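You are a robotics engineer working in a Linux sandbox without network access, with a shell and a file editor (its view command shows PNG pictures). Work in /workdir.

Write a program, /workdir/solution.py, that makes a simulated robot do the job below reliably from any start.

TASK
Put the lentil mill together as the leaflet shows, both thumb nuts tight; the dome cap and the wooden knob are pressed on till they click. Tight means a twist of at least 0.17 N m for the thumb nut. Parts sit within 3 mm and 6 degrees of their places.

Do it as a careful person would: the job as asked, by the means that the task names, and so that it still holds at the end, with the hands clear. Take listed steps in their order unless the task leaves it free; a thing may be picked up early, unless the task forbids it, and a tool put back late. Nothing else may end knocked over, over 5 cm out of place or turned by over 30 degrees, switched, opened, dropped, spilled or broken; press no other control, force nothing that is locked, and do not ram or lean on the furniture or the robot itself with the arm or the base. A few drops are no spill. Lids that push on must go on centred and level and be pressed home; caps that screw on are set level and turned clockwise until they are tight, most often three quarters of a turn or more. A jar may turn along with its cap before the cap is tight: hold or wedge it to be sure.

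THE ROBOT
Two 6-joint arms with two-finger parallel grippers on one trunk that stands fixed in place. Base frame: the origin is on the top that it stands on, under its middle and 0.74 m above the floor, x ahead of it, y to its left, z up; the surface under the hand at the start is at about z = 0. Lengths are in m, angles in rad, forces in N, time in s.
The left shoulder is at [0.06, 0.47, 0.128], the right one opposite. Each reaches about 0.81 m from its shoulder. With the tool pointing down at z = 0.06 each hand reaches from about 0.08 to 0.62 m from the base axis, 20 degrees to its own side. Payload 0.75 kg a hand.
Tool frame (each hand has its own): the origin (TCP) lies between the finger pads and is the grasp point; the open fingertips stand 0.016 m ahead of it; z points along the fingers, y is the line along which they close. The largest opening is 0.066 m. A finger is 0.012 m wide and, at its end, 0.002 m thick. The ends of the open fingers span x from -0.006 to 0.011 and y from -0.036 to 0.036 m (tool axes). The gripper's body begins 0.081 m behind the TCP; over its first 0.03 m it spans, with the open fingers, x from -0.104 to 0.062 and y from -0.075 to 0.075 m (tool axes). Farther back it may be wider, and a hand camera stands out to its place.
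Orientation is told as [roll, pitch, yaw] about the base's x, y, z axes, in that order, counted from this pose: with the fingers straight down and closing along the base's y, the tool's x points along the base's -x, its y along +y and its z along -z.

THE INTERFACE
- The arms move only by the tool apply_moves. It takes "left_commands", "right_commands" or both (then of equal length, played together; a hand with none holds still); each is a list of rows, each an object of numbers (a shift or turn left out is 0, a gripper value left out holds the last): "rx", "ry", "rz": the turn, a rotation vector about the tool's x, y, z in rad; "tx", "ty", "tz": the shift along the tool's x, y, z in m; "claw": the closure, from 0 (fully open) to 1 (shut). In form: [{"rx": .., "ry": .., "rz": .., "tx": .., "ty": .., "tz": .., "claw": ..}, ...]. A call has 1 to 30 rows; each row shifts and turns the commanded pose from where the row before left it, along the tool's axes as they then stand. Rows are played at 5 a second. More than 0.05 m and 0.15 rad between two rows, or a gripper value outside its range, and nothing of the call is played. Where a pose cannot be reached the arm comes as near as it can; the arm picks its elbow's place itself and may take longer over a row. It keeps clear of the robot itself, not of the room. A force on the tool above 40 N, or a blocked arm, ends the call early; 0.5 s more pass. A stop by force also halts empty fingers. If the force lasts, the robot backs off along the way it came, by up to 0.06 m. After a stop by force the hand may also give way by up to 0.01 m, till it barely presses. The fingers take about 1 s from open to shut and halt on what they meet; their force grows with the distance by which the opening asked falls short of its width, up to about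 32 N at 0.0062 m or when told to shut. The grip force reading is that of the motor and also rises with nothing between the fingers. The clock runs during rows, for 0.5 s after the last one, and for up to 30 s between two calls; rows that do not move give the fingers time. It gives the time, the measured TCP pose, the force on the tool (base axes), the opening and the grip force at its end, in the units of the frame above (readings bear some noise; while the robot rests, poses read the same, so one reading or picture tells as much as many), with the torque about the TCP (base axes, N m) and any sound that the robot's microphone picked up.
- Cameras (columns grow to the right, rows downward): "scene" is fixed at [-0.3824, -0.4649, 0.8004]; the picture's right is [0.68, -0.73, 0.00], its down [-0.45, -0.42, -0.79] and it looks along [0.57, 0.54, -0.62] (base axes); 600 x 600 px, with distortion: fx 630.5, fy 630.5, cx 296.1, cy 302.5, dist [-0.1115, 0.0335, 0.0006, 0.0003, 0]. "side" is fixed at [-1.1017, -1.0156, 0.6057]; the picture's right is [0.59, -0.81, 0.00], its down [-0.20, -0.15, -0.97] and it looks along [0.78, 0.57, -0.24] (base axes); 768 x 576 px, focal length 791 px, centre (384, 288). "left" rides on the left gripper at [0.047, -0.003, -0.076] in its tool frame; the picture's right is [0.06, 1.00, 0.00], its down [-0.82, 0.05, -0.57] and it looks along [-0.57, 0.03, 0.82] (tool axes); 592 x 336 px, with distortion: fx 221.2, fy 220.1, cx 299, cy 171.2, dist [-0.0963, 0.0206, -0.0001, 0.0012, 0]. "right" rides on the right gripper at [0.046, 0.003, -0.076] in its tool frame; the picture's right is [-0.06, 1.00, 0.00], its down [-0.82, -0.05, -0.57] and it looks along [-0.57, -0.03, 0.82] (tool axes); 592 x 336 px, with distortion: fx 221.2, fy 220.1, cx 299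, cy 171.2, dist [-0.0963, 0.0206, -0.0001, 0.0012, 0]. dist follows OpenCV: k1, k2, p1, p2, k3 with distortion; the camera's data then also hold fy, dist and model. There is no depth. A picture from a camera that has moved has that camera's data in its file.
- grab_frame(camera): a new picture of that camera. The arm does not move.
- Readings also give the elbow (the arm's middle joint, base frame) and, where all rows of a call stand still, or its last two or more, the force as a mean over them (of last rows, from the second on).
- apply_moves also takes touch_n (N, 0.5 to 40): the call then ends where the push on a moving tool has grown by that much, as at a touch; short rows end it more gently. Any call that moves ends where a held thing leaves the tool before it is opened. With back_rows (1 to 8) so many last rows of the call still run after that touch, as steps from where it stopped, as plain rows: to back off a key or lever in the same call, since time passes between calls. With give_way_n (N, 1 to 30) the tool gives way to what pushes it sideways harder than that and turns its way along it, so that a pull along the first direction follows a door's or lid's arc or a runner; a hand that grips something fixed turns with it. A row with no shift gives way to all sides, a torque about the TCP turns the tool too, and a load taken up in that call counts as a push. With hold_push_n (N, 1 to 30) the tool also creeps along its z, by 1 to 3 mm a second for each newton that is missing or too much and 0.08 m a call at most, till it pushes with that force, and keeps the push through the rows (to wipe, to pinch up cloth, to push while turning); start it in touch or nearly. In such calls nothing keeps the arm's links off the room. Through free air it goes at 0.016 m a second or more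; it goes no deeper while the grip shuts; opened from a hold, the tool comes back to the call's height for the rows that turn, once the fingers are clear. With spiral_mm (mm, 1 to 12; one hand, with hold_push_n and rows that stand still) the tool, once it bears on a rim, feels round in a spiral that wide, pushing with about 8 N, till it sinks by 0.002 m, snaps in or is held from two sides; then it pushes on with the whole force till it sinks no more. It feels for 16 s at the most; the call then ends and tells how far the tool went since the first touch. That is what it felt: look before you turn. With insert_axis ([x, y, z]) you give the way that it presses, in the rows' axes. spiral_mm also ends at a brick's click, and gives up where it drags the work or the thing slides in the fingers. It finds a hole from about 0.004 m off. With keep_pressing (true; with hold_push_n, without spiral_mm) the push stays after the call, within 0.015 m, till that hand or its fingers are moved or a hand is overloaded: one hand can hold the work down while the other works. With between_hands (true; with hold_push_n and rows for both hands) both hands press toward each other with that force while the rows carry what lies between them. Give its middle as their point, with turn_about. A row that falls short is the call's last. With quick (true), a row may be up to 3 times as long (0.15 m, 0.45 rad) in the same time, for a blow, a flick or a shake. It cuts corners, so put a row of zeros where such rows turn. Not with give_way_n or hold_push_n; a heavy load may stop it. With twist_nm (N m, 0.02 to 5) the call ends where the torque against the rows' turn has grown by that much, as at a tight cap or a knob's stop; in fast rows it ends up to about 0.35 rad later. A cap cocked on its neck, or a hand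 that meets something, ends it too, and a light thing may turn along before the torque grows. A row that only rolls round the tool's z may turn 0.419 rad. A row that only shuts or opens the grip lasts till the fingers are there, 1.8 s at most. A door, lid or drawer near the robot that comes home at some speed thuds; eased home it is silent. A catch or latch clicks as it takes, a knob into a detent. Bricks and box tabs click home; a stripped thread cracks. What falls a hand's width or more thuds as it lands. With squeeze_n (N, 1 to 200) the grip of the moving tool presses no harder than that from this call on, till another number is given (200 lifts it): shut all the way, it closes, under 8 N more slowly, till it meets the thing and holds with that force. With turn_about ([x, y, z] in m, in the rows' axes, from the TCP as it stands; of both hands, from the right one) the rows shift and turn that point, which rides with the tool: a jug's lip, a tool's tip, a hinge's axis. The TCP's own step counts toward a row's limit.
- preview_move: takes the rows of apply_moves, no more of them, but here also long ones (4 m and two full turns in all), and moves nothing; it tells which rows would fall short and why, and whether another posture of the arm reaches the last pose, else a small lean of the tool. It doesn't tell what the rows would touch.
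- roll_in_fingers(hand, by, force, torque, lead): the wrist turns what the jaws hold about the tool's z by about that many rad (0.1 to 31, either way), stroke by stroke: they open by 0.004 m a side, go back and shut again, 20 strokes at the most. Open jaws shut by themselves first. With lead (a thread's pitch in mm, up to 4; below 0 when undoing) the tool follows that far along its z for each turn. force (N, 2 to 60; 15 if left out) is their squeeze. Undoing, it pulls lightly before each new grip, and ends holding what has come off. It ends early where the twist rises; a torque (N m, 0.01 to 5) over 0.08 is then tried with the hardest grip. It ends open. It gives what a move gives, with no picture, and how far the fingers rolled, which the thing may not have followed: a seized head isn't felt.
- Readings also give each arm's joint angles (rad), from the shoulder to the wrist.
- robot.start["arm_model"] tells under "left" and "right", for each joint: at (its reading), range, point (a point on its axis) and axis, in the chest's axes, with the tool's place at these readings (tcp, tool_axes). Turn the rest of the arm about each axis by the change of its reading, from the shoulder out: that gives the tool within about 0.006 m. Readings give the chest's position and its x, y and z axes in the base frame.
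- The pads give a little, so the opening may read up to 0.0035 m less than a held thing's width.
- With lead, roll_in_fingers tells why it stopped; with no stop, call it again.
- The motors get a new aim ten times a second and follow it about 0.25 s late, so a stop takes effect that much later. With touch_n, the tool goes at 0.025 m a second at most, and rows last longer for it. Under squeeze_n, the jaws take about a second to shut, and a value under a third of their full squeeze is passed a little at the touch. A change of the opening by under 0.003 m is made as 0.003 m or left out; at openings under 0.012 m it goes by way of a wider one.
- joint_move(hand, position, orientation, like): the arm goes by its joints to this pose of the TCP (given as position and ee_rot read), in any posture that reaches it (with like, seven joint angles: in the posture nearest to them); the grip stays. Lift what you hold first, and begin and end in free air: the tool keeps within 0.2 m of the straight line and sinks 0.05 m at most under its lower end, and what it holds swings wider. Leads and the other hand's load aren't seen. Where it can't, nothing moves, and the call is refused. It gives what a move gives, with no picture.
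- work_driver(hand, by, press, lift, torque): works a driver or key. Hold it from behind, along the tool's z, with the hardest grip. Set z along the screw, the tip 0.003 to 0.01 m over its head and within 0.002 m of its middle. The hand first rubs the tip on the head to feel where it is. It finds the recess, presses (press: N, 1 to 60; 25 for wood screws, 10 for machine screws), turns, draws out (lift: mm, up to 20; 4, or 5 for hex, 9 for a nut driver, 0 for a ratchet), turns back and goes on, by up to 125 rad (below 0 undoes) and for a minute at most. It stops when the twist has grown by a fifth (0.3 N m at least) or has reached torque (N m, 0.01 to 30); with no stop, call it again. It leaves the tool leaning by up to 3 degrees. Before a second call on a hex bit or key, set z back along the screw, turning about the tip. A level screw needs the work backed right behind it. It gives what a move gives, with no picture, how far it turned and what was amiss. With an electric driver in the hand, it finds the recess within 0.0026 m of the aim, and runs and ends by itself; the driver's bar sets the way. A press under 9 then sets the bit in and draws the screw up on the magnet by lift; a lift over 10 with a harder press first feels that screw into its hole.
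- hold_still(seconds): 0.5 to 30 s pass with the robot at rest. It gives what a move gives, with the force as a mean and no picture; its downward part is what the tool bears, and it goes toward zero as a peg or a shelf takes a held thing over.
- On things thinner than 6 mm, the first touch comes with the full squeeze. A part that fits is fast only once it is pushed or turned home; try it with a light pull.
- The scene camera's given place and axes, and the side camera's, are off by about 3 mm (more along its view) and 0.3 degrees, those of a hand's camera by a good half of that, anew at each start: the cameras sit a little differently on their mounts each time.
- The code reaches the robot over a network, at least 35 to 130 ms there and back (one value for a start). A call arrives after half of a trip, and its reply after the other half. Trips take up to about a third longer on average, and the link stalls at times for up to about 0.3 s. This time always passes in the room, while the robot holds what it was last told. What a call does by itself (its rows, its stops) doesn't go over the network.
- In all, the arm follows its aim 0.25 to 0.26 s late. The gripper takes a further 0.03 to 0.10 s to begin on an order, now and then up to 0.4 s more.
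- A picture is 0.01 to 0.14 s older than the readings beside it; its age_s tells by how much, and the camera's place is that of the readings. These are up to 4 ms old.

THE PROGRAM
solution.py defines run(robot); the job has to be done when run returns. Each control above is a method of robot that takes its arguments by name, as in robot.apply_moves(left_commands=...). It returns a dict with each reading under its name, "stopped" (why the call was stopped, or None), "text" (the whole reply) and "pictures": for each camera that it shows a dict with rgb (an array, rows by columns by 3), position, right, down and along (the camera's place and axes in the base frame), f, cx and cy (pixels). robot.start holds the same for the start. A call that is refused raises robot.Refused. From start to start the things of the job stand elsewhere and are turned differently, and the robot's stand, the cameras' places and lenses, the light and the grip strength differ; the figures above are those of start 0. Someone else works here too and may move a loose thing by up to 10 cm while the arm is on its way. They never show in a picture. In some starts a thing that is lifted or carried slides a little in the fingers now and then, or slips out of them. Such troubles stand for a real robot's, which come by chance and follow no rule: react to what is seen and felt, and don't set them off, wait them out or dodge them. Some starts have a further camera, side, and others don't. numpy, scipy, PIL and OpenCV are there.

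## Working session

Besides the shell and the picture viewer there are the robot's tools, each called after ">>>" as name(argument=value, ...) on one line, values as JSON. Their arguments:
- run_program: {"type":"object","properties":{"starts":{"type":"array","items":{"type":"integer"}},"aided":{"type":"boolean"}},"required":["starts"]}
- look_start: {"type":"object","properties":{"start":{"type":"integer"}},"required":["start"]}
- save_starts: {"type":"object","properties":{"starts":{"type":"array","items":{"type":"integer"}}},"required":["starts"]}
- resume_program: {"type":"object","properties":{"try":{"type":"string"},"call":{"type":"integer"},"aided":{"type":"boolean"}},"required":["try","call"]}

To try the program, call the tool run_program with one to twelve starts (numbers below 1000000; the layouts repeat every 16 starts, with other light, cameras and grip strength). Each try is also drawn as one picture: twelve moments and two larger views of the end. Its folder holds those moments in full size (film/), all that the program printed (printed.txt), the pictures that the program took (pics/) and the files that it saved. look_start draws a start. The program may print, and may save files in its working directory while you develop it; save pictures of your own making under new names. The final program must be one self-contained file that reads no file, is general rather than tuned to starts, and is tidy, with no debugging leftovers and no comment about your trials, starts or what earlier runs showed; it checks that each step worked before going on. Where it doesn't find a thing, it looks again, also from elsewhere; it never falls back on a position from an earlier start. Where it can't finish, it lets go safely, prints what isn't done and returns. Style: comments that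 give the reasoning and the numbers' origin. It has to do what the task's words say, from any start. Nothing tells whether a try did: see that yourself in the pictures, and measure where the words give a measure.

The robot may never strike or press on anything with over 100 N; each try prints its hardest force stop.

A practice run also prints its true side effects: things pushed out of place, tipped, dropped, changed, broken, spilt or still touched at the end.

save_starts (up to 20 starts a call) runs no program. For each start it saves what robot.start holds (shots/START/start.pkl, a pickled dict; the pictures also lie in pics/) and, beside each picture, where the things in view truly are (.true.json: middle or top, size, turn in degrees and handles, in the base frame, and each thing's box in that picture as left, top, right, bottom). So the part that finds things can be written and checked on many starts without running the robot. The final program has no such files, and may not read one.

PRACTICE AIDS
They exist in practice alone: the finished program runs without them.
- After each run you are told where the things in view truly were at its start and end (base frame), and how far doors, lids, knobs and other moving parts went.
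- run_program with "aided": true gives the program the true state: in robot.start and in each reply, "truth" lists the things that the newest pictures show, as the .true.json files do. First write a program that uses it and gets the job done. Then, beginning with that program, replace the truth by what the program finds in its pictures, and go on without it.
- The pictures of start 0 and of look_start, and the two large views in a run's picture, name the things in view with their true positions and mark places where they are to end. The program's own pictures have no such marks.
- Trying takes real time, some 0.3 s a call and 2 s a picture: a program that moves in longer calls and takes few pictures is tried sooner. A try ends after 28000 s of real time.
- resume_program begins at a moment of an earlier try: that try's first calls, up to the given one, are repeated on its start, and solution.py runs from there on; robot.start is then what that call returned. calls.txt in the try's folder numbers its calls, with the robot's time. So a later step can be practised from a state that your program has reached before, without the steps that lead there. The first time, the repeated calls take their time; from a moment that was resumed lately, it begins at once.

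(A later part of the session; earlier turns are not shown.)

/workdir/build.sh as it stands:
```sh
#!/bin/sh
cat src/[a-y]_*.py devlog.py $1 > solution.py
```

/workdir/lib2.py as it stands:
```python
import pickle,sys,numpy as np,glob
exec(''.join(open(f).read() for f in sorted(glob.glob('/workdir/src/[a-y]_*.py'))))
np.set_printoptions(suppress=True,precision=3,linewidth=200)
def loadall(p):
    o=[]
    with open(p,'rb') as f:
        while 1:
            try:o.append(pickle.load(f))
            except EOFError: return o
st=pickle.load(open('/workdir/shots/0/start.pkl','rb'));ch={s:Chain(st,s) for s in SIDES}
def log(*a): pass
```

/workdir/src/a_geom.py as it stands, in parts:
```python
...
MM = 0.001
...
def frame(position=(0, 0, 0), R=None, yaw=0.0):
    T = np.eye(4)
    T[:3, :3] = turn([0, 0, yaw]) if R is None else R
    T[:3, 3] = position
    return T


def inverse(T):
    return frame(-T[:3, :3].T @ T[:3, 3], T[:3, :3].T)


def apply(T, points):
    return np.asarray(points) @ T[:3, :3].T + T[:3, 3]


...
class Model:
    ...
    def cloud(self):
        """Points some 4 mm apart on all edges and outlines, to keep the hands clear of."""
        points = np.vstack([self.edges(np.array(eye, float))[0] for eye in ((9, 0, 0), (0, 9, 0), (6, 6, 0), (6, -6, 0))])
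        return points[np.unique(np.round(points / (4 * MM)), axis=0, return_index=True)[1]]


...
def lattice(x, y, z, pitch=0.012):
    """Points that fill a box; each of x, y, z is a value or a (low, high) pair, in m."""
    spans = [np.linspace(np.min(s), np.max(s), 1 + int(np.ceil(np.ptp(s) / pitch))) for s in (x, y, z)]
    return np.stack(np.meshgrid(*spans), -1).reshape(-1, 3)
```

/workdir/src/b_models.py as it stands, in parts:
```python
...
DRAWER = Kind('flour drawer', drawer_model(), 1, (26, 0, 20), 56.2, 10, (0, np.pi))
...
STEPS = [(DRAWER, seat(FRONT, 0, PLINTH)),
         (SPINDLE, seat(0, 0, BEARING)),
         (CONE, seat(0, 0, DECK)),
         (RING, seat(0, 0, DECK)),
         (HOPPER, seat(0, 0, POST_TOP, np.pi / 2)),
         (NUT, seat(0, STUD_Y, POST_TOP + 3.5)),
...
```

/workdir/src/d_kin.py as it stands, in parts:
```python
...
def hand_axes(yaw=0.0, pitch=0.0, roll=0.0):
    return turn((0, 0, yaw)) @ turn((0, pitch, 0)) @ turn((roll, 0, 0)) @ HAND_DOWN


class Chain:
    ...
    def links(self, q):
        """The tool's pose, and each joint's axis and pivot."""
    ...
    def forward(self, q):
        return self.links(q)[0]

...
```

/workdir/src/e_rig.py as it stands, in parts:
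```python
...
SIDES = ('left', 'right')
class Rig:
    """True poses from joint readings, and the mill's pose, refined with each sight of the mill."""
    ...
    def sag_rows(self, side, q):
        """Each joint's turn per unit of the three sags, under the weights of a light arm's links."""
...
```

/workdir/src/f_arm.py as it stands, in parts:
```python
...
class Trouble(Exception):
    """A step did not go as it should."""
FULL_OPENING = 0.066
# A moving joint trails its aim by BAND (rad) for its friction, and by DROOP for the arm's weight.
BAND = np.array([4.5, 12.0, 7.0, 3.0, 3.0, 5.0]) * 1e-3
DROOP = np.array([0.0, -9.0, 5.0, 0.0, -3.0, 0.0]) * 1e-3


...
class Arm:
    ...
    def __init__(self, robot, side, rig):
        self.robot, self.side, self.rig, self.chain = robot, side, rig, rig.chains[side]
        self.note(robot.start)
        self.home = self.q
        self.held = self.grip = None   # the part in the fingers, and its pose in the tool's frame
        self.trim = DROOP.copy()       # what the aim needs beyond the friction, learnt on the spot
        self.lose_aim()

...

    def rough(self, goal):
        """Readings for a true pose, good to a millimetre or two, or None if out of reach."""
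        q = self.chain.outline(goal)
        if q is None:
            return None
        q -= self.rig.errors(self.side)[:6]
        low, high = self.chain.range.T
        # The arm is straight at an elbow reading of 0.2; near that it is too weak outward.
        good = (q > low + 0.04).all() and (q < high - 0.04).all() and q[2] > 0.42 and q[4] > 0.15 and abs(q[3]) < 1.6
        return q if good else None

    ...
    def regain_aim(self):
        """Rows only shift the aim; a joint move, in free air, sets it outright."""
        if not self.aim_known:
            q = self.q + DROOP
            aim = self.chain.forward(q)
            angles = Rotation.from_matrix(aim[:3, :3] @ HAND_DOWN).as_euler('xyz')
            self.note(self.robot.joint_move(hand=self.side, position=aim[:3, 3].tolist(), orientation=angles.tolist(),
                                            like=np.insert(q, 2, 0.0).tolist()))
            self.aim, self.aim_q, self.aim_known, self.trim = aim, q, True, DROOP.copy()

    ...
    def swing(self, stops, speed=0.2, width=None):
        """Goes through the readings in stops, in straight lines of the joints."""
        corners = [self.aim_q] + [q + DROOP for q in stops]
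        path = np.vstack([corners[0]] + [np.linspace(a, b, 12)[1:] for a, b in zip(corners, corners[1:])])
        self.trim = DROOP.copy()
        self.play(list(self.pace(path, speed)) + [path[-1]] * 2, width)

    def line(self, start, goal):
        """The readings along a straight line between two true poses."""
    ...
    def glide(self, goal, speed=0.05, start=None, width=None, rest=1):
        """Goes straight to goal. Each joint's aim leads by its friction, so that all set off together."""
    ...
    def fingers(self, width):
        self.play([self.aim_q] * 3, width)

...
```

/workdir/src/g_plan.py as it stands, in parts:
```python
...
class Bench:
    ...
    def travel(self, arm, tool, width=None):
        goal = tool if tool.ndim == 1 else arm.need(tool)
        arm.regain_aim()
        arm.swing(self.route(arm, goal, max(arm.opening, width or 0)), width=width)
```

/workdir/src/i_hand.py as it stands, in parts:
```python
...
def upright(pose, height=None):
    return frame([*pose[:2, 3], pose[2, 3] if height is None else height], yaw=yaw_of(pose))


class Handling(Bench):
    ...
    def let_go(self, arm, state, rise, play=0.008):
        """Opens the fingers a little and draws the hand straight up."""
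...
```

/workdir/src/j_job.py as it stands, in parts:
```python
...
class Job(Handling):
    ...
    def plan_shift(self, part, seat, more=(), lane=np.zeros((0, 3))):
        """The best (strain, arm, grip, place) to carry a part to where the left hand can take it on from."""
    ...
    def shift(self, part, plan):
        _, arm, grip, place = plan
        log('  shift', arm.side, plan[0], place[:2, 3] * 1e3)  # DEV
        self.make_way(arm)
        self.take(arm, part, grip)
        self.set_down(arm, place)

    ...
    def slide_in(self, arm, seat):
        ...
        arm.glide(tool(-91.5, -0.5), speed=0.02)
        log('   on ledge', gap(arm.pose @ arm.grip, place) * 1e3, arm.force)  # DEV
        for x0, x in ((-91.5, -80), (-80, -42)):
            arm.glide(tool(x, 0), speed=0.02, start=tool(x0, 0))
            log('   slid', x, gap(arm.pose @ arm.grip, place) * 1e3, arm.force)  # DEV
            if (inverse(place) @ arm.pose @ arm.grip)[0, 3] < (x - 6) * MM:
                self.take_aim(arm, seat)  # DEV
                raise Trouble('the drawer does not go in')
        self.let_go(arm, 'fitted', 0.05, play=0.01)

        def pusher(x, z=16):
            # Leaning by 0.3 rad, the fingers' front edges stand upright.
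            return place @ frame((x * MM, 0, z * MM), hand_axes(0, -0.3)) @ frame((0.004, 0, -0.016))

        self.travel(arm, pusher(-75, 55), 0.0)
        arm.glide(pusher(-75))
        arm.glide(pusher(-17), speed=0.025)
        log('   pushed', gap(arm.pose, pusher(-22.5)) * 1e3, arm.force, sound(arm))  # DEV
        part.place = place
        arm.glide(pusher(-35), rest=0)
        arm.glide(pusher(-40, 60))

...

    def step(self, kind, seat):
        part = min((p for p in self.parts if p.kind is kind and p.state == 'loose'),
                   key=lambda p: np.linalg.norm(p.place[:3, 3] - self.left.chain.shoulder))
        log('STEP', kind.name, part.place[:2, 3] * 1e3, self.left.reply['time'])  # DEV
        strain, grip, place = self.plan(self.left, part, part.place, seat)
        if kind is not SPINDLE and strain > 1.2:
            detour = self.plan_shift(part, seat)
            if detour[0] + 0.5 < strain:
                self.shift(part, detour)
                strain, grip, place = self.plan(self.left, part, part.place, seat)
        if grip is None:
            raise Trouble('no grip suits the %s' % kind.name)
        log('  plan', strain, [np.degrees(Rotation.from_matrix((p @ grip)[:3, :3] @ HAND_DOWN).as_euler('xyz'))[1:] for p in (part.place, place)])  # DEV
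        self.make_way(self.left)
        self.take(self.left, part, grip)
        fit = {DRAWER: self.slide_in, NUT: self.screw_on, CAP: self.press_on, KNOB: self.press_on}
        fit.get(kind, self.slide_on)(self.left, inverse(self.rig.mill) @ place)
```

View /workdir/tmp/a.png

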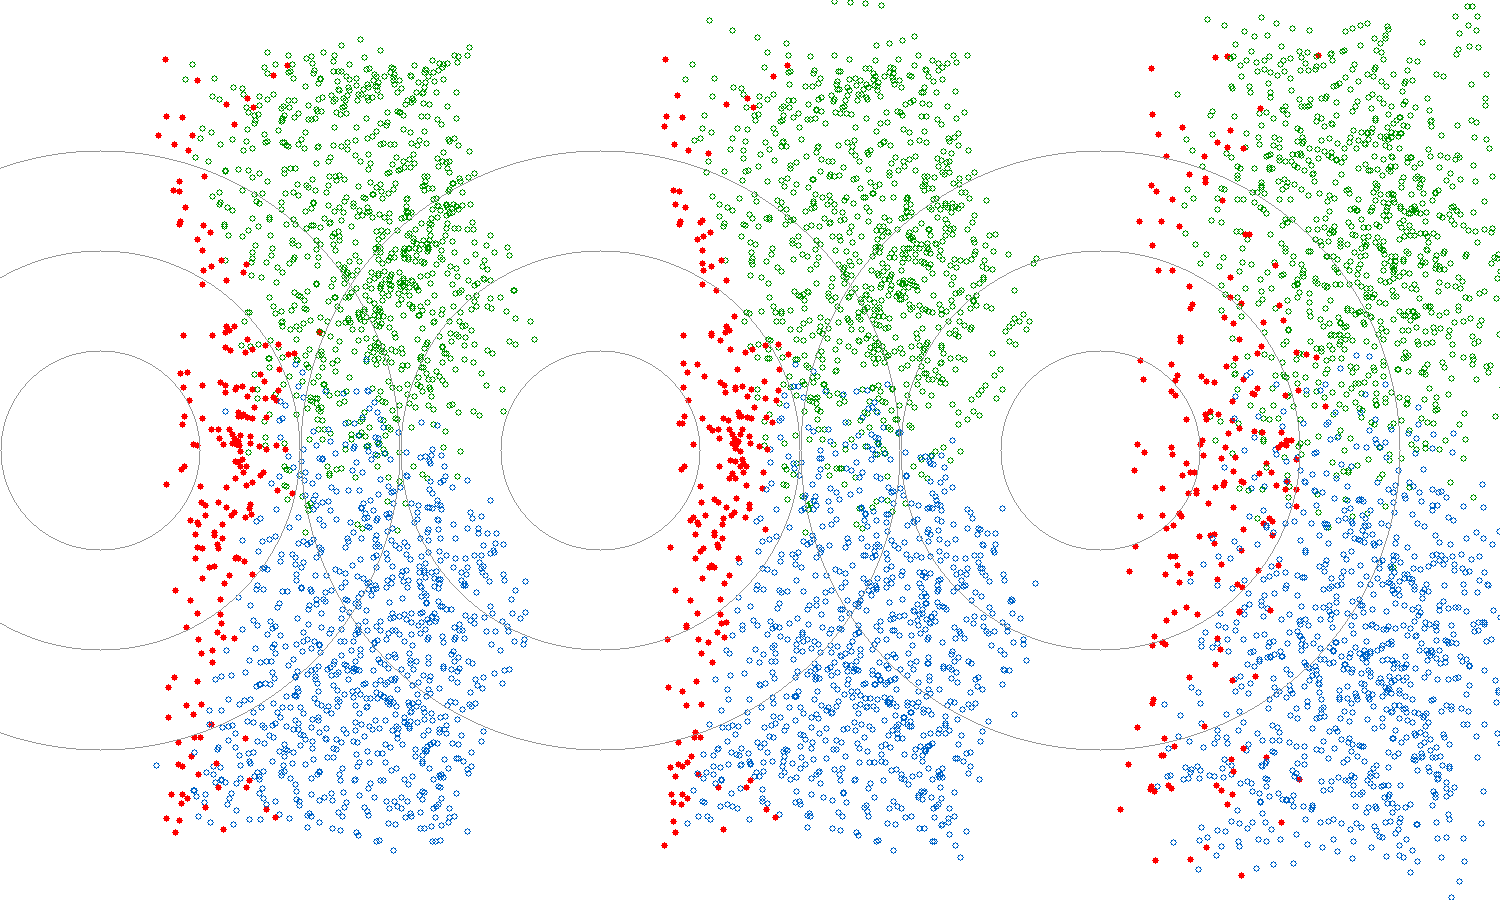

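```bash
cd /workdir && export OPENBLAS_NUM_THREADS=1 && cat > t6.py <<'E'
from lib2 import *
D=pickle.load(open('tmp/prev.pkl','rb'))
im=np.full((1000,1500,3),255,np.uint8)
for s,q,b,sh in D:
    T,ax,pv=ch[s].links(q)
    if T[2,2]>-0.99: continue
    yaw=np.arctan2(-T[1,0],-T[0,0])*(1 if s=='left' else -1)
    y=T[1,3]*(1 if s=='left' else -1)
    k=0 if y<0.1 else 1 if y<0.28 else 2
    c=(0,0,255) if b else (0,150,0)
    cv2.circle(im,(int(250+500*k+yaw*75),int(480-T[0,3]*1500)),3,c,-1 if b else 1)
    cv2.circle(im,(int(100+500*k+T[2,3]*1500),int(980-T[0,3]*1500)),3,c,-1 if b else 1)
for x in (0,.05,.1,.15,.2):
  for o in (480,980): cv2.line(im,(0,int(o-x*1500)),(1500,int(o-x*1500)),(200,200,200))
cv2.imwrite('tmp/a.png',im)
E
python t6.py
```

```text
(no output)
```

View /workdir/tmp/a.png

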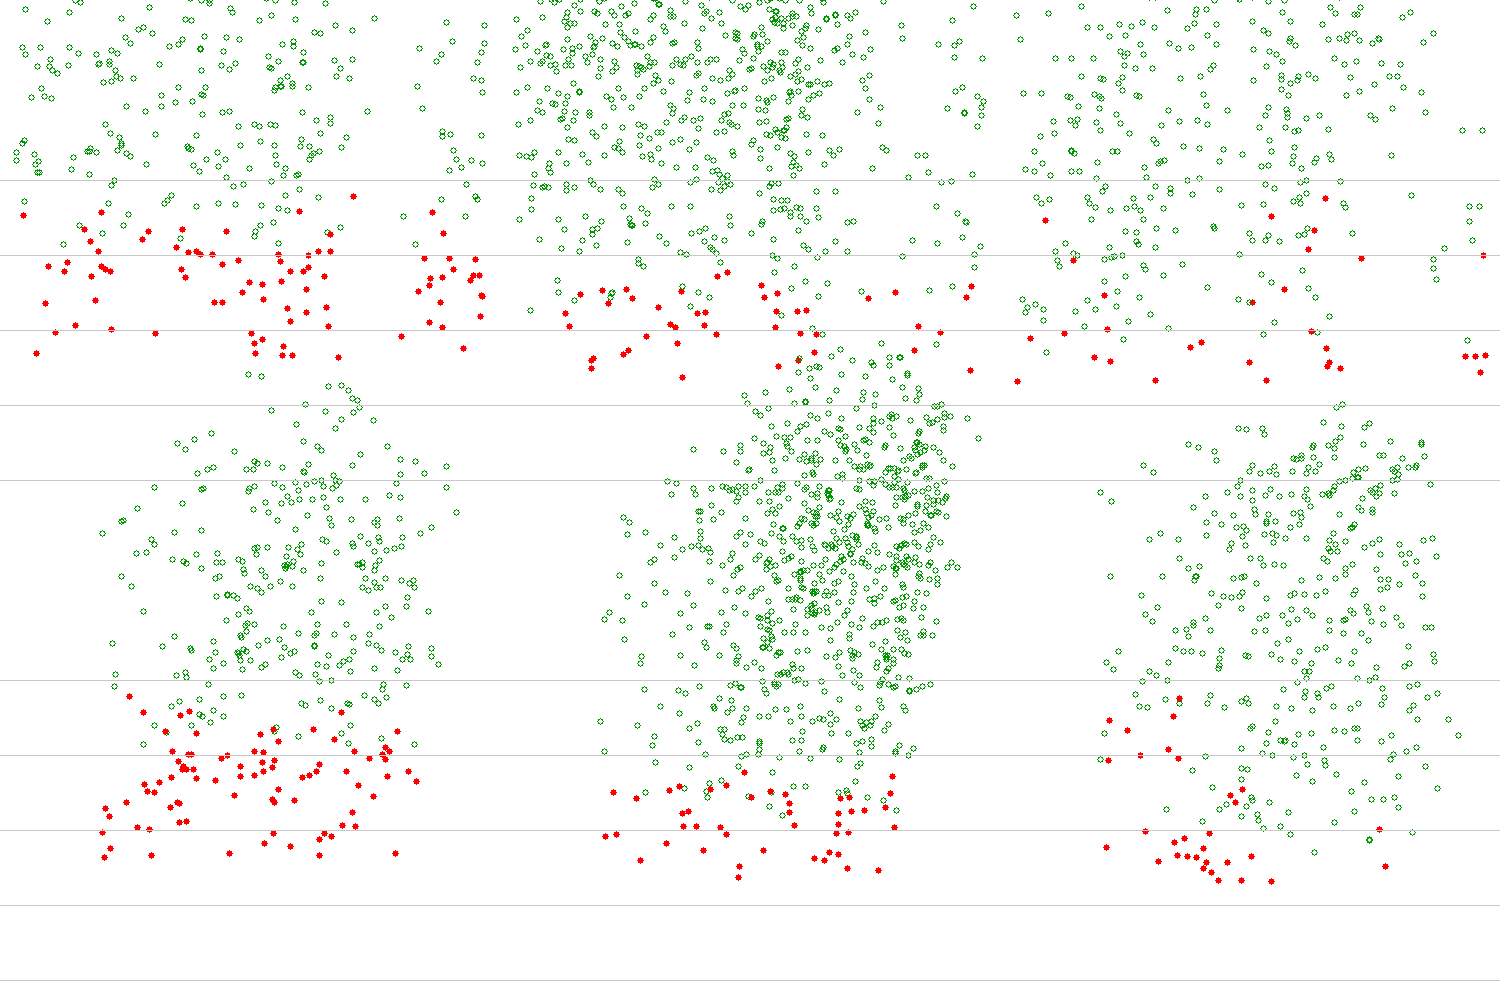

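```bash
cd /workdir && export OPENBLAS_NUM_THREADS=1 && cat > t6.py <<'E'
from lib2 import *
D=pickle.load(open('tmp/prev.pkl','rb'))
for side in SIDES:
  g=np.array([q for s,q,b,sh in D if s==side and not b]);bd=np.array([q for s,q,b,sh in D if s==side and b])
  print(side,'good max j0',np.sort(g[:,0])[-12:],'bad min',np.sort(bd[:,0])[:25])
for s,q,b,sh in D:
  if (b and q[0]<1.34) or (not b and q[0]>1.345): print(s,b,q,ch[s].forward(q)[:3,3],sh)
E
python t6.py
```

```text
left good max j0 [1.329 1.33  1.331 1.332 1.334 1.338 1.339 1.34  1.342 1.343 1.349 1.358] bad min [0.593 0.704 0.934 0.936 1.079 1.301 1.347 1.35  1.351 1.353 1.354 1.354 1.363 1.364 1.372 1.372 1.374 1.375 1.375 1.376 1.378 1.38  1.381 1.386 1.387]
right good max j0 [1.329 1.33  1.332 1.332 1.332 1.333 1.333 1.336 1.338 1.34  1.343 1.351] bad min [0.724 0.807 0.964 0.995 0.997 1.156 1.309 1.344 1.347 1.347 1.347 1.348 1.349 1.351 1.351 1.351 1.352 1.357 1.358 1.358 1.361 1.364 1.365 1.368 1.371]
left True [ 0.936 -0.476  2.677 -0.     0.94   1.71 ] [0.154 0.343 0.045] 0.019
left True [ 0.704 -0.365  2.778 -0.     0.729 -2.023] [0.173 0.374 0.006] 0.042
left True [ 1.301 -0.203  2.691 -0.242  0.775  2.314] [0.135 0.325 0.   ] 0.013
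left True [ 0.934 -0.544  2.692 -0.     0.993  2.414] [0.148 0.352 0.052] 0.01
left True [ 1.079 -0.669  2.6   -0.     1.209  1.539] [0.127 0.345 0.095] 0.008
left True [ 0.593 -0.518  2.672 -0.     0.987  1.601] [0.187 0.384 0.053] 0.02
left False [ 1.358 -0.653  2.276 -0.123  1.472 -1.668] [0.121 0.305 0.189] 0
left False [ 1.349  0.516  1.449 -0.     1.175  2.384] [0.165 0.005 0.045] 0
right True [ 1.156 -0.646  2.604 -0.     1.182  1.193] [ 0.119 -0.337  0.091] 0.005
right True [ 1.309 -0.457  2.729 -0.     0.869  2.128] [ 0.099 -0.325  0.03 ] 0.025
right False [ 1.351  0.043  1.734 -0.126  1.364  1.398] [ 0.164 -0.118  0.166] 0
right True [ 0.997 -0.38   2.69   0.     0.831 -2.178] [ 0.15  -0.331  0.027] 0.019
right True [ 0.807 -0.397  2.742  0.     0.796  1.669] [ 0.166 -0.359  0.018] 0.033
right True [ 0.995 -0.324  2.748  0.     0.717 -1.361] [ 0.146 -0.337  0.006] 0.033
right True [ 0.964 -0.804  2.689  0.     1.257 -0.981] [ 0.123 -0.379  0.087] 0.02
right True [ 0.724 -0.503  2.68  -0.     0.964  1.003] [ 0.176 -0.368  0.049] 0.022
```

```bash
cd /workdir && export OPENBLAS_NUM_THREADS=1
cat > t6.py <<'E'
from lib2 import *
np.set_printoptions(precision=1)
for r in ('008_start15','008_start0'):
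  prev={}
  for side,path,q,F,op,held,t,known in loadall(f'runs/{r}/moves.pkl'):
    if side=='left':
        d=q-prev.get(side,q)
        print(r[-2:],t,held and held[:5],len(path),np.round(q[[1,2,4]],2).tolist(),'moved',np.clip(d*1e3,-99,99).round(),'aim-q',(path[-1]-q)*1e3,F)
    prev[side]=q
E
python t6.py | cut -c1-200
```

```text
15 3.2 None 9 [-0.17, 1.63, 1.7] moved [0. 0. 0. 0. 0. 0.] aim-q [ -1.  -20.8   6.5   1.4  -8.9  -2.8] [ 7.5 -2.   3.7]
15 34.0 None 14 [0.41, 1.05, 1.7] moved [ 99.  99. -99.   0.   6.  41.] aim-q [  6.5  -5.4 -22.7   1.4   2.7   0.7] [-6.6  9.9 -4.7]
15 37.6 None 14 [0.47, 1.06, 1.63] moved [ 32.  63.   7. -29. -68.  99.] aim-q [  5.1 -10.3   2.6   0.9  -6.9   4.5] [-0.5  2.   1.2]
15 40.2 None 9 [0.34, 1.39, 1.43] moved [ 99. -99.  99. -99. -99.  99.] aim-q [  6.2 -29.9  -0.2  -5.8   0.    7.6] [  3.6 -11.7   1.2]
15 46.0 None 25 [0.45, 1.11, 1.59] moved [-99.  99. -99.  99.  99. -99.] aim-q [ -5.5  -9.8 -13.2   3.7  -3.2  -2.4] [-8.2  9.1 -3.9]
15 48.8 None 10 [0.5, 1.08, 1.59] moved [ 65.  47. -24. -94.  -2. -99.] aim-q [  5.3  -5.8 -15.3   0.5  -1.6  -7.3] [-5.1  6.9 -2. ]
15 54.4 None 24 [0.51, 1.15, 1.5] moved [  0.  15.  65.   3. -86.  99.] aim-q [ -0.2 -10.3  -1.2  -1.3  -4.3  13.5] [-1.2  1.4  1. ]
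15 58.5 None 16 [0.06, 2.06, 1.22] moved [ 99. -99.  99. -92. -99. -99.] aim-q [14.4  0.   4.3 -0.8 -9.2 10.6] [ 1.1 -0.9  3.5]
15 60.1 None 4 [0.07, 2.06, 1.21] moved [ 5. 15. -1. -5. -7. -6.] aim-q [10.   1.9 -8.5 -1.5 -3.1  2.3] [-0.8  2.5  2.1]
15 62.2 None 7 [0.16, 2.12, 1.07] moved [  4.  81.  68.  -9. -99.  20.] aim-q [ 5.1  3.  -7.2  0.7  0.8  5.1] [0.5 1.6 2.3]
15 63.6 None 4 [0.14, 2.1, 1.1] moved [  1. -14. -24.   6.  34.  -2.] aim-q [  2.1 -17.9 -15.    5.1  -3.5  -3.8] [-1.2  2.3 -3.3]
15 64.8 None 3 [0.16, 2.1, 1.09] moved [ -1.  17.   1.   2. -17.  -1.] aim-q [ 1.8  0.4  4.1 -3.8 -9.2  8.1] [ 1.5 -1.   2.8]
15 66.3 None 3 [0.16, 2.1, 1.09] moved [ 1.  0.  0. -3. -2.  2.] aim-q [ 1.2  0.3  3.9 -0.9 -7.6  6.1] [ 1.4 -2.2  5.8]
15 68.3 flour 6 [0.1, 2.06, 1.2] moved [  1. -61. -38.   5.  99. -11.] aim-q [ -0.8 -23.2 -11.6   4.3  -3.9  -3.9] [-0.4  0.4 -5.2]
15 73.5 flour 21 [0.32, 1.74, 1.05] moved [ 99.  99. -99. -99. -99. -99.] aim-q [ 8.   3.2 -9.8 -4.4 -1.7  6.9] [ 1.4 -0.8  3. ]
15 75.6 flour 7 [0.36, 1.75, 1.01] moved [  1.  44.   6. -13. -40.  12.] aim-q [-0.9  0.5 -9.3  3.3 -8.9  1.4] [-2.5  4.8  4.4]
15 78.2 flour 10 [0.36, 1.75, 1.0] moved [-0.  0.  2.  6. -4. -8.] aim-q [-4.2 -5.9 -0.4 -1.3 -3.8  1.9] [-0.8  3.7  2.3]
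15 80.8 flour 10 [0.36, 1.75, 1.0] moved [-2. -3.  1.  0.  0. 11.] aim-q [ -4.   -5.8 -10.3  -1.3  -3.3  -4.7] [-1.1  3.8  0.5]
15 83.4 flour 10 [0.36, 1.74, 1.0] moved [-3.  0. -4. -1.  1. -4.] aim-q [ -1.3  -6.1 -12.1  -0.3  -3.6  -5. ] [-0.6 -1.   0.8]
15 86.0 flour 10 [0.36, 1.73, 1.01] moved [  2.   3. -12.   2.   6.  -9.] aim-q [-1.8 -9.5 -3.7 -1.5 -9.6  2.6] [-1.   3.6 -0.1]
15 87.7 flour 5 [0.37, 1.74, 1.0] moved [ -6.   5.   4.  16. -14.  -8.] aim-q [-4.1 -0.7  0.8  4.1 -9.  -1.2] [-1.4 -1.1  4.4]
15 89.5 flour 6 [0.38, 1.72, 1.0] moved [-21.  11. -20.   9.   6. -26.] aim-q [ -8.5  -1.6 -12.1  -2.4  -5.4  -2.7] [-4.8  8.6  2.8]
15 92.7 flour 13 [0.42, 1.65, 1.01] moved [-78.  39. -64.  10.   9. -88.] aim-q [-11.6   1.4 -17.   -4.3  -1.   -3.8] [-7.1  8.1  4.1]
15 93.5 flour 1 [0.42, 1.65, 1.01] moved [-0.  0. -1.  0.  0. -1.] aim-q [  0.6 -14.2  -9.1   0.2  -6.    3.1] [-1.4  2.1 -0.1]
15 94.9 flour 3 [0.42, 1.65, 1.01] moved [-0.  0.  1. -4. -6.  0.] aim-q [  0.9 -14.3 -10.    4.3   0.1   2.8] [ 1.3 -2.7 -0.2]
15 97.1 None 8 [0.35, 1.58, 1.14] moved [ -1. -68. -68.  18.  99. -34.] aim-q [  0.8 -27.5 -20.1  -0.9   4.1   2.7] [-0.3  0.3 -4.6]
15 103.2 None 30 [0.3, 1.74, 1.09] moved [ 99. -53.  99. -99. -51.  99.] aim-q [ 18.  -23.9   4.6 -13.   -7.6 169.7] [ 2.9 -9.4 -0.8]
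t0 2.8 None 7 [-0.19, 1.65, 1.69] moved [0. 0. 0. 0. 0. 0.] aim-q [-5.1 -1.5 -6.6  2.   0.9 -1.9] [ 0.3 -0.7  3. ]
t0 33.5 None 13 [0.25, 1.29, 1.62] moved [ 99.  99. -99.   1. -68. -11.] aim-q [  4.1   0.3 -26.8   0.9   7.3  -4.8] [-3.2  4.2 -1.7]
t0 37.1 None 14 [0.31, 1.32, 1.52] moved [ 37.  64.  30. -35. -99.  99.] aim-q [ 5.2 -8.3 -6.4  0.2 -2.3  5.2] [-0.6  2.5  0.6]
t0 39.7 None 9 [0.17, 1.63, 1.34] moved [ 99. -99.  99. -99. -99.  99.] aim-q [  5.  -25.9  -3.4  -4.   -1.    1. ] [ 2.9 -8.3  1.2]
t0 43.5 None 15 [-0.37, 2.15, 0.84] moved [-99. -99.  99.  99. -99. -99.] aim-q [ -6.2 -13.   -5.5   7.9  -3.2 -10.6] [ 3.1 -5.4  2.2]
t0 47.3 None 15 [0.3, 1.35, 1.49] moved [ 14.  99. -99. -50.  99. -99.] aim-q [  4.2  -8.7 -14.    3.   -1.3  -7.4] [-5.6  6.7 -3. ]
t0 50.1 None 10 [0.34, 1.35, 1.47] moved [ 81.  36.  -1. -93. -19. -99.] aim-q [  7.5  -6.3 -12.1  -3.9  -3.5  -1.8] [-3.7  5.1 -1.1]
t0 54.3 None 17 [0.65, 0.95, 1.83] moved [ 79.  99. -99. -99.  99.  99.] aim-q [  5.   -9.5 -14.   -1.8   1.6   6. ] [-5.5  9.4 -1.8]
t0 57.4 None 12 [0.39, 1.4, 1.38] moved [-74. -99.  99.  99. -99.  99.] aim-q [ -4.7 -30.1  -5.    2.    1.9   4.2] [ 6.7 -8.7  0.1]
t0 61.1 None 14 [-0.05, 2.23, 1.17] moved [-98. -99.  99. -19. -99. -99.] aim-q [  6.6 -16.2  -6.2   0.2   5.6   2.2] [ 5.2 -4.1 -1.4]
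t0 62.7 None 4 [-0.06, 2.23, 1.18] moved [  7. -13.  -0.   0.   8.   6.] aim-q [  8.4 -17.9 -15.6   0.2   4.8   7.3] [ 1.2  0.2 -4.3]
t0 64.2 None 4 [-0.05, 2.23, 1.18] moved [ 1. 12. -1.  1. -1.  1.] aim-q [  7.2   1.3 -17.5  -2.4   3.6   6.8] [-3.   4.8  0.3]
t0 66.3 None 7 [0.04, 2.29, 1.02] moved [ -1.  95.  57.  -0. -99.   4.] aim-q [ 8.  -2.  -1.5 -3.5 -0.8  5.3] [ 0.8 -0.5  3. ]
t0 67.7 None 4 [0.02, 2.26, 1.06] moved [  5. -24. -25.  -0.  32.   2.] aim-q [  6.6 -19.8  -8.7  -2.7  -3.4  -2.1] [ 1.2  0.2 -5.1]
t0 68.9 None 3 [0.04, 2.27, 1.03] moved [ -0.  19.  11.  -2. -26.   0.] aim-q [-1.1 -2.3  0.6 -0.9 -2.2 -6. ] [0.4 0.3 3. ]
t0 70.3 None 3 [0.04, 2.28, 1.03] moved [ 0. -0.  1. -0. -1. -2.] aim-q [-1.1 -2.1 -0.5 -0.4 -1.1 -4.4] [ 2.4 -2.3  5.5]
t0 72.2 flour 6 [-0.04, 2.24, 1.14] moved [  2. -76. -39.   2.  99.  -7.] aim-q [  3.2 -19.9 -16.2   1.4   5.8   0.6] [-0.3 -0.5 -5.2]
t0 79.2 flour 30 [0.19, 1.95, 0.95] moved [ 99.  99. -99. -99. -99. -99.] aim-q [ 6.8 -1.4 -8.3 -0.7  3.7  3.9] [ 1.4 -0.4  2.5]
t0 80.2 flour 2 [0.19, 1.95, 0.95] moved [ 1.  1.  1. -0. -1.  1.] aim-q [ 6.2 -2.  -9.1 -0.4  4.8  3. ] [ 1.2 -0.5  2.8]
t0 82.2 flour 6 [0.21, 1.95, 0.9] moved [ -6.  23.   1. -16. -45.   7.] aim-q [-4.6 20.8 -3.9  6.7 -0.1 -0.4] [-2.9  5.4 16.5]
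t0 84.8 flour 10 [0.22, 1.95, 0.91] moved [ 0.  1. -2.  3.  4. -6.] aim-q [-2.5 14.1  8.3  5.  -2.3  0.7] [-1.4  3.3 14.2]
t0 87.0 flour 8 [0.22, 1.95, 0.9] moved [-1.  1. -1.  2. -2.  9.] aim-q [-1.9 27.7  9.   9.7  1.7 -5. ] [-0.5  0.8 22.8]
t0 89.2 flour 8 [0.23, 1.94, 0.91] moved [-2. 10. -6.  1.  2. -4.] aim-q [ 0.  27.  15.3 11.2  2.2 -4.8] [-0.8 -2.3 23.9]
t0 91.4 flour 8 [0.23, 1.95, 0.9] moved [-0. -0.  3.  2. -1. -1.] aim-q [ 1.8 31.  16.1 11.6  4.6 -5.2] [-0.6  2.6 22. ]
t0 93.4 flour 6 [0.23, 1.95, 0.89] moved [  0.   3.   3.  -5. -11.   4.] aim-q [ 8.7 46.1 25.7 18.9  2.1 -9. ] [ 0.6  3.5 31.7]
t0 95.2 flour 6 [0.24, 1.94, 0.9] moved [ -8.  11. -10.  17.   6. -17.] aim-q [-18.7  44.8   4.3   4.6   1.9 -23.8] [-8.8  9.5 29.7]
```

```bash
cd /workdir && export OPENBLAS_NUM_THREADS=1 && cat > droop.py <<'E'
from lib2 import *
np.set_printoptions(precision=1)
rig=Rig(st)
R=[]
for f in sum((glob.glob(f'runs/{a}_start*/moves.pkl') for a in sys.argv[1:]),[]):
  prev={}
  for side,path,q,F,op,held,t,known in loadall(f):
    if side in prev and known and len(path)>=4 and abs(F[2])<8 and np.abs(path[-1]-q).max()<0.05 and np.abs(path[-1]-path[-2]).max()<1e-9:
        u=[p for i,p in enumerate(path) if i==0 or np.abs(p-path[i-1]).max()>1e-9]
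        if len(u)>=4:
            d=u[-1]-u[-4];lev=rig.sag_rows(side,q).sum(1)
            ok=(np.abs(d)>0.012)&(np.abs(q-prev[side])>0.02)
            R.append((side,f,np.sign(d)*ok,lev,(path[-1]-q)*1e3))
    prev[side]=q
for j in range(6):
  for side in SIDES:
    X=np.array([[1,r[3][j],r[2][j],r[2][j]*abs(r[3][j]),r[4][j]] for r in R if r[2][j] and r[0]==side])
    if len(X)<6: continue
    cols=[0,1,2,3] if j in(1,2) else [0,1,2] if j in (3,4) else [0,2]
    c=np.linalg.lstsq(X[:,cols],X[:,4],rcond=None)[0]
    print(j,side,len(X),'lever',X[:,1].min().round(1),X[:,1].max().round(1),'c',c,'rms',np.std(X[:,cols]@c-X[:,4]).round(1))
E
python droop.py 008
```

```text
0 left 17 lever 0.0 0.0 c [0.3 5.8] rms 2.6
0 right 12 lever 0.0 0.0 c [-0.4  4.7] rms 1.7
1 left 20 lever 1.7 7.0 c [ 2.5 -3.3  8.   0.7] rms 2.9
1 right 11 lever 3.2 7.6 c [-9.6 -1.7 -4.9  2.4] rms 3.5
2 left 20 lever 2.2 3.4 c [ 25.2 -11.7 -28.   11.3] rms 3.9
2 right 14 lever 3.1 3.4 c [-43.8   9.9  83.5 -23. ] rms 5.0
3 left 16 lever -0.1 0.3 c [  0.2 -12.8   1.9] rms 2.3
3 right 8 lever -0.1 0.0 c [ -0.5 -60.4  -0.7] rms 1.0
4 left 20 lever -0.2 0.3 c [-0.6 -6.8  0.8] rms 3.3
4 right 15 lever -0.0 0.4 c [  1.  -14.1   1.4] rms 3.1
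5 left 23 lever 0.0 0.0 c [0.7 5.7] rms 3.2
5 right 15 lever 0.0 0.0 c [-0.2  5.8] rms 3.5
```

```bash
cd /workdir && export OPENBLAS_NUM_THREADS=1 && python - <<'E'
def rep(f,*pairs):
    s=open(f).read()
    for a,b in zip(pairs[::2],pairs[1::2]):
        assert s.count(a)==1,(f,a,s.count(a))
        s=s.replace(a,b)
    open(f,'w').write(s)
open('rep.py','w').write('''def rep(f,*pairs):
    s=open(f).read()
    for a,b in zip(pairs[::2],pairs[1::2]):
        assert s.count(a)==1,(f,a,s.count(a))
        s=s.replace(a,b)
    open(f,'w').write(s)
''')
rep('src/f_arm.py',
"""# A moving joint trails its aim by BAND (rad) for its friction, and by DROOP for the arm's weight.
BAND = np.array([4.5, 12.0, 7.0, 3.0, 3.0, 5.0]) * 1e-3
DROOP = np.array([0.0, -9.0, 5.0, 0.0, -3.0, 0.0]) * 1e-3
""","""# A moving joint trails its aim by BAND (rad) for its friction, and by DROOP per N m of the arm's weight.
BAND = np.array([5.0, 11.0, 8.0, 2.5, 2.5, 5.0]) * 1e-3
DROOP = np.array([0.0, 2.8, 2.7, 10.0, 10.0, 0.0]) * 1e-3
""",
"        self.trim = DROOP.copy()       # what","        self.trim = self.droop(self.q)   # what",
"""    def rough(self, goal):""","""    def droop(self, q):
        return -DROOP * self.rig.sag_rows(self.side, q).sum(1)

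    def rough(self, goal):""",
"""        good = (q > low + 0.04).all() and (q < high - 0.04).all() and q[2] > 0.42 and q[4] > 0.15 and abs(q[3]) < 1.6
        return q if good else None""","""        # It would meet the robot's body turned inward by over 1.345, or with the elbow folded to 2.6.
        good = q[0] < 1.32 and 0.42 < q[2] < 2.5 and abs(q[3]) < 1.6 and q[4] > 0.15
        return q if good and (q > low + 0.04).all() and (q < high - 0.04).all() else None""",
"            q = self.q + DROOP\n","            q = self.q + self.droop(self.q)\n",
"aim, q, True, DROOP.copy()","aim, q, True, q - self.q",
"[q + DROOP for q in stops]","[q + self.droop(q) for q in stops]",
"        self.trim = DROOP.copy()\n","        self.trim = self.droop(stops[-1])\n")
rep('src/j_job.py',
"""            # Leaning by 0.3 rad, the fingers' front edges stand upright.
            return place @ frame((x * MM, 0, z * MM), hand_axes(0, -0.3)) @ frame((0.004, 0, -0.016))
""","""            # The fingers' front edge meets the knob's top 11 mm over their tips, 9 mm ahead of the TCP.
            return place @ frame(((x - (10 if heading else 7)) * MM, 0, (z + 16) * MM), hand_axes(heading))
""",
"""        self.let_go(arm, 'fitted', 0.05, play=0.01)
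""","""        self.let_go(arm, 'fitted', 0.035, play=0.01)
        heading = 0.0 if (inverse(place) @ arm.pose)[0, 0] < 0 else np.pi
""",
"""        self.travel(arm, pusher(-75, 55), 0.0)
""","""        arm.glide(pusher(-75, 45), rest=0)
        arm.fingers(0.0)
""",
"""    def step(self, kind, seat):""","""    def lane(self):
        \"\"\"The table that the drawer and the fingers on its sides pass over.\"\"\"
        return apply(self.rig.mill, lattice((-0.175, -0.062), (-0.042, 0.042), 0.0, 0.006))

    def clear_lane(self):
        lane = self.lane()
        for part in self.parts:
            if part.kind is not DRAWER and cKDTree(lane[:, :2]).query(part.cloud[:, :2])[0].min() < 0.006:
                plan = self.plan_shift(part, next(seat for kind, seat in STEPS if kind is part.kind), lane=lane)
                if plan[0] == np.inf:
                    raise Trouble('the %s lies in the way of the drawer' % part.kind.name)
                self.shift(part, plan)

    def step(self, kind, seat):
        if kind is DRAWER:
            self.clear_lane()""")
E
cat sim.py
```

```text
# kinematic stand-in for the robot: checks the planner offline on the saved layouts
import os,sys,pickle,json,glob,time
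os.makedirs('/workdir/tmp/sim',exist_ok=True);os.chdir('/workdir/tmp/sim')
exec(compile(open('/workdir/solution.py').read(),'solution.py','exec'))
def truth_of(n):
    out=[]
    for f in glob.glob(f'/workdir/shots/{n}/pics/*.true.json'):
        t=json.load(open(f));out+=t if isinstance(t,list) else t['things']
    return out
def make(n):
    st=pickle.load(open(f'/workdir/shots/{n}/start.pkl','rb'))
    class Rb: start=st
    job=Job(Rb);sc=Shot(st['pictures']['scene'])
    s=seek(sc,MILL,[frame((0.35,0.1,0),yaw=y) for y in(-0.07,0,0.07)],belief(sc,(1,1,1e-4),(1e-4,1e-4,0.2)),80)
    job.rig.mill_guess=upright(s.place,0.0);from_truth(job,truth_of(n));return job
if __name__=='__main__':
  for n in eval(sys.argv[1]):
    job=make(n);out=[];t0=time.time()
    job.make_way=lambda a:None
    def take(arm,part,grip): out.append(f'<{arm.side[0]}{np.degrees(Rotation.from_matrix(grip[:3,:3]@HAND_DOWN).as_euler("xyz")[1]):.0f}');arm.held=part
    def set_down(arm,place): arm.held.place=place;arm.held=None;out.append(f'{place[0,3]*1e3:.0f},{place[1,3]*1e3:.0f}>')
    job.take,job.set_down=take,set_down
    for f in('slide_in','screw_on','press_on','slide_on'):
        def fit(arm,seat): p=arm.held;p.place,p.state,arm.held=job.rig.mill@seat,'fitted',None;out[-1]+='|'
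        setattr(job,f,fit)
    def log(*a):
        if a[0] in('  plan','  shift'): out.append(f'{a[1] if a[0]=="  plan" else a[2]:.1f}')
    for kind,seat in STEPS:
        out.append(kind.name.split()[kind in(CONE,RING) and 0 or -1][:4])
        ps=[p for p in job.parts if p.kind is kind and p.state=='loose']
        if not ps: out.append('?');continue
        try: job.step(kind,seat)
        except Trouble: p=min(ps,key=lambda p: np.linalg.norm(p.place[:3, 3] - job.left.chain.shoulder));out.append('FAIL(%d,%d)'%tuple(p.place[:2,3]*1e3));p.place,p.state=job.rig.mill@seat,'fitted'
    print(n,f'{time.time()-t0:.0f}s',' '.join(out),flush=True)
```

```bash
cd /workdir && export OPENBLAS_NUM_THREADS=1 && ./build.sh e6.py; timeout 500 python sim.py "range(0,16)" 2>&1 | tail -40
```

```text
0 2s draw 0.7 <l0 300,400> 1.3 <l11| spin 1.1 <l-20| burr 2.6 <r-11 180,40> 2.0 <l0| burr 0.0 <l0| hopp 0.7 <l0| nut 0.0 <l0| nut 0.0 <l0| coll 0.6 <r-11 220,40> 0.0 <l0| cran 0.2 <l0| cap 0.1 <r0 220,40> 0.0 <l0| knob 1.2 <l-20|
1 1s draw 0.1 <l0 240,-20> 1.8 <l11| spin 2.0 <l-37| burr 2.1 <r0 220,40> 2.1 <l0| burr 0.6 <l-11| hopp 0.7 <l0| nut 0.0 <l0| nut 0.5 <l0| coll 0.0 <l0| cran 1.9 <r0 180,0> 0.9 <l-11| cap 0.6 <r-11 220,40> 0.0 <l0| knob 0.6 <r0 220,40> 0.6 <l-11|
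2 2s draw 0.6 <r0 180,-60> 1.2 <l11| spin 2.0 <l-37| burr 2.1 <r0 200,40> 2.0 <l0| burr 0.6 <l-11| hopp 1.6 <l-11| nut 0.0 <l0| nut 0.6 <l-11| coll 1.4 <l-20| cran 1.0 <r-11 160,60> 0.2 <l0| cap 1.2 <l-20| knob 0.6 <r0 200,40> 0.6 <l-11|
3 3s draw 2.1 <l0 200,0> 1.5 <l0 300,420> 2.1 <l0 180,120> 2.1 <l-11| spin 1.1 <l-20| burr 2.0 <l0| burr 0.0 <r0 200,20> 0.0 <l0| hopp 0.7 <l0| nut 0.0 <l0| nut 0.5 <l0| coll 0.2 <r0 220,40> 0.1 <l0| cran 1.1 <l0| cap 0.5 <r0 220,40> 0.1 <l0| knob 0.6 <r0 220,40> 0.6 <l-11|
4 3s draw 0.1 <l0 200,-20> 2.1 <l-11| spin 2.0 <l-37| burr 2.5 <l-11| burr 0.6 <l-11| hopp 2.3 <l-20| nut 0.4 <l0| nut 0.2 <l0| coll 1.0 <r11 220,40> 0.1 <l0| cran 0.8 <r0 180,20> 0.4 <l0| cap FAIL(449,135) knob 1.5 <r0 220,40> 0.6 <l-11|
5 1s draw 1.5 <l11| spin 2.2 <l-37| burr 2.0 <l0| burr 1.7 <l29| hopp 0.6 <l0| nut 0.2 <l0| nut 0.4 <l0| coll 0.0 <l0| cran 1.1 <r11 160,40> 0.2 <l0| cap 0.2 <r0 220,40> 0.1 <l0| knob 0.6 <r0 220,40> 0.6 <l-11|
6 2s draw 0.6 <r0 180,-20> 1.2 <l11| spin 2.1 <l-37| burr 2.1 <r0 220,40> 2.1 <l0| burr 0.3 <l0| hopp 0.6 <l0| nut 1.1 <l20| nut 0.6 <l-11| coll 0.2 <r0 220,40> 0.1 <l0| cran 1.4 <r0 180,0> 0.9 <l-11| cap 0.2 <r0 220,40> 0.1 <l0| knob 3.4 <l-29|
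7 1s draw 0.0 <l0 200,-60> 2.1 <l-11| spin 2.0 <l-37| burr 2.0 <l0 160,80> 2.0 <l0| burr 0.0 <l0| hopp 0.7 <l0| nut 0.0 <l0| nut 0.1 <l0| coll 0.0 <r0 200,40> 0.0 <l0| cran 2.6 <r0 160,-60> 2.2 <l11| cap 1.1 <l-20| knob 2.3 <r29 160,0> 0.6 <l-11|
8 2s draw 0.0 <l0 220,60> 1.3 <l0 140,200> 1.3 <l11| spin 0.2 <l0| burr 2.5 <l0| burr 0.0 <l0| hopp 1.4 <l11| nut 0.0 <l0| nut 0.0 <l0| coll 0.0 <r0 220,20> 0.0 <l0| cran 0.2 <l0| cap 0.6 <l-11| knob 0.0 <l0|
9 2s draw 2.3 <l0 240,-20> 0.6 <r0 180,-20> 1.3 <l11| spin 1.5 <l-29| burr 2.1 <l0| burr 0.0 <r0 220,40> 0.0 <l0| hopp 0.7 <l0| nut 0.0 <l0| nut 0.6 <l-11| coll 0.2 <r0 220,40> 0.1 <l0| cran 1.3 <r-11 160,60> 0.2 <l0| cap 0.2 <r0 220,40> 0.1 <l0| knob 0.6 <l-11|
10 1s draw 0.3 <l0 200,-20> 0.6 <r0 240,0> 1.3 <l11| spin 1.5 <l-29| burr 2.0 <r0 200,60> 2.0 <l0| burr 1.1 <l-20| hopp 0.7 <l0| nut 0.0 <l0| nut 1.1 <l-20| coll 0.0 <l0| cran 1.4 <r-11 160,100> 0.2 <l0| cap 0.6 <l0| knob 0.6 <l0 220,40> 0.6 <l-11|
11 2s draw 0.3 <l0 240,0> 1.3 <l0 280,280> 1.2 <l11| spin 2.0 <l-37| burr 2.0 <l0| burr 1.1 <l-20| hopp 0.6 <l0| nut 0.1 <l0| nut 0.6 <l-11| coll 0.1 <l0| cran FAIL(245,-264) cap 0.0 <r0 220,40> 0.0 <l0| knob 0.6 <r0 220,40> 0.6 <l-11|
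12 2s draw 0.1 <l0 200,-20> 2.2 <l0 180,160> 2.1 <l-11| spin 1.5 <l-29| burr 2.0 <r0 220,40> 2.0 <l0| burr 0.0 <r0 200,60> 0.0 <l0| hopp 1.8 <l11| nut 0.0 <l0| nut 0.6 <l0| coll 0.2 <r0 220,40> 0.1 <l0| cran 0.9 <l-11| cap 1.7 <l-29| knob 1.8 <r-20 220,0> 0.6 <l-11|
13 1s draw 0.1 <l0 200,-40> 1.3 <l11| spin 2.3 <l-37| burr 2.1 <r0 220,40> 2.1 <l0| burr 0.0 <l0| hopp 0.6 <l0| nut 0.0 <l0| nut 0.6 <l-11| coll 1.1 <l-20| cran 1.6 <r0 180,0> 0.9 <l-11| cap 0.6 <l-11| knob 0.6 <r0 200,40> 0.6 <l-11|
14 2s draw 0.0 <r0 220,20> 1.3 <l-11 140,40> 1.6 <l0 160,160> 1.6 <l-20| spin 2.0 <l-37| burr 2.0 <l0| burr 0.0 <l0| hopp 1.4 <l11| nut 0.7 <l0| nut 0.0 <l0| coll 0.6 <l-11| cran 0.9 <r-11 160,60> 0.2 <l0| cap 0.1 <r0 220,40> 0.0 <l0| knob 0.0 <r0 220,40> 0.0 <l0|
15 1s draw 0.0 <l0 220,-40> 1.2 <l11| spin 1.5 <l-29| burr 2.0 <l0| burr 2.1 <l-37| hopp 0.6 <l0| nut 0.0 <l0| nut 0.6 <l-11| coll 0.0 <l0| cran 1.3 <r0 180,0> 0.9 <l-11| cap 0.0 <r0 220,40> 0.0 <l0| knob 0.6 <r0 220,40> 0.6 <l-11|
```

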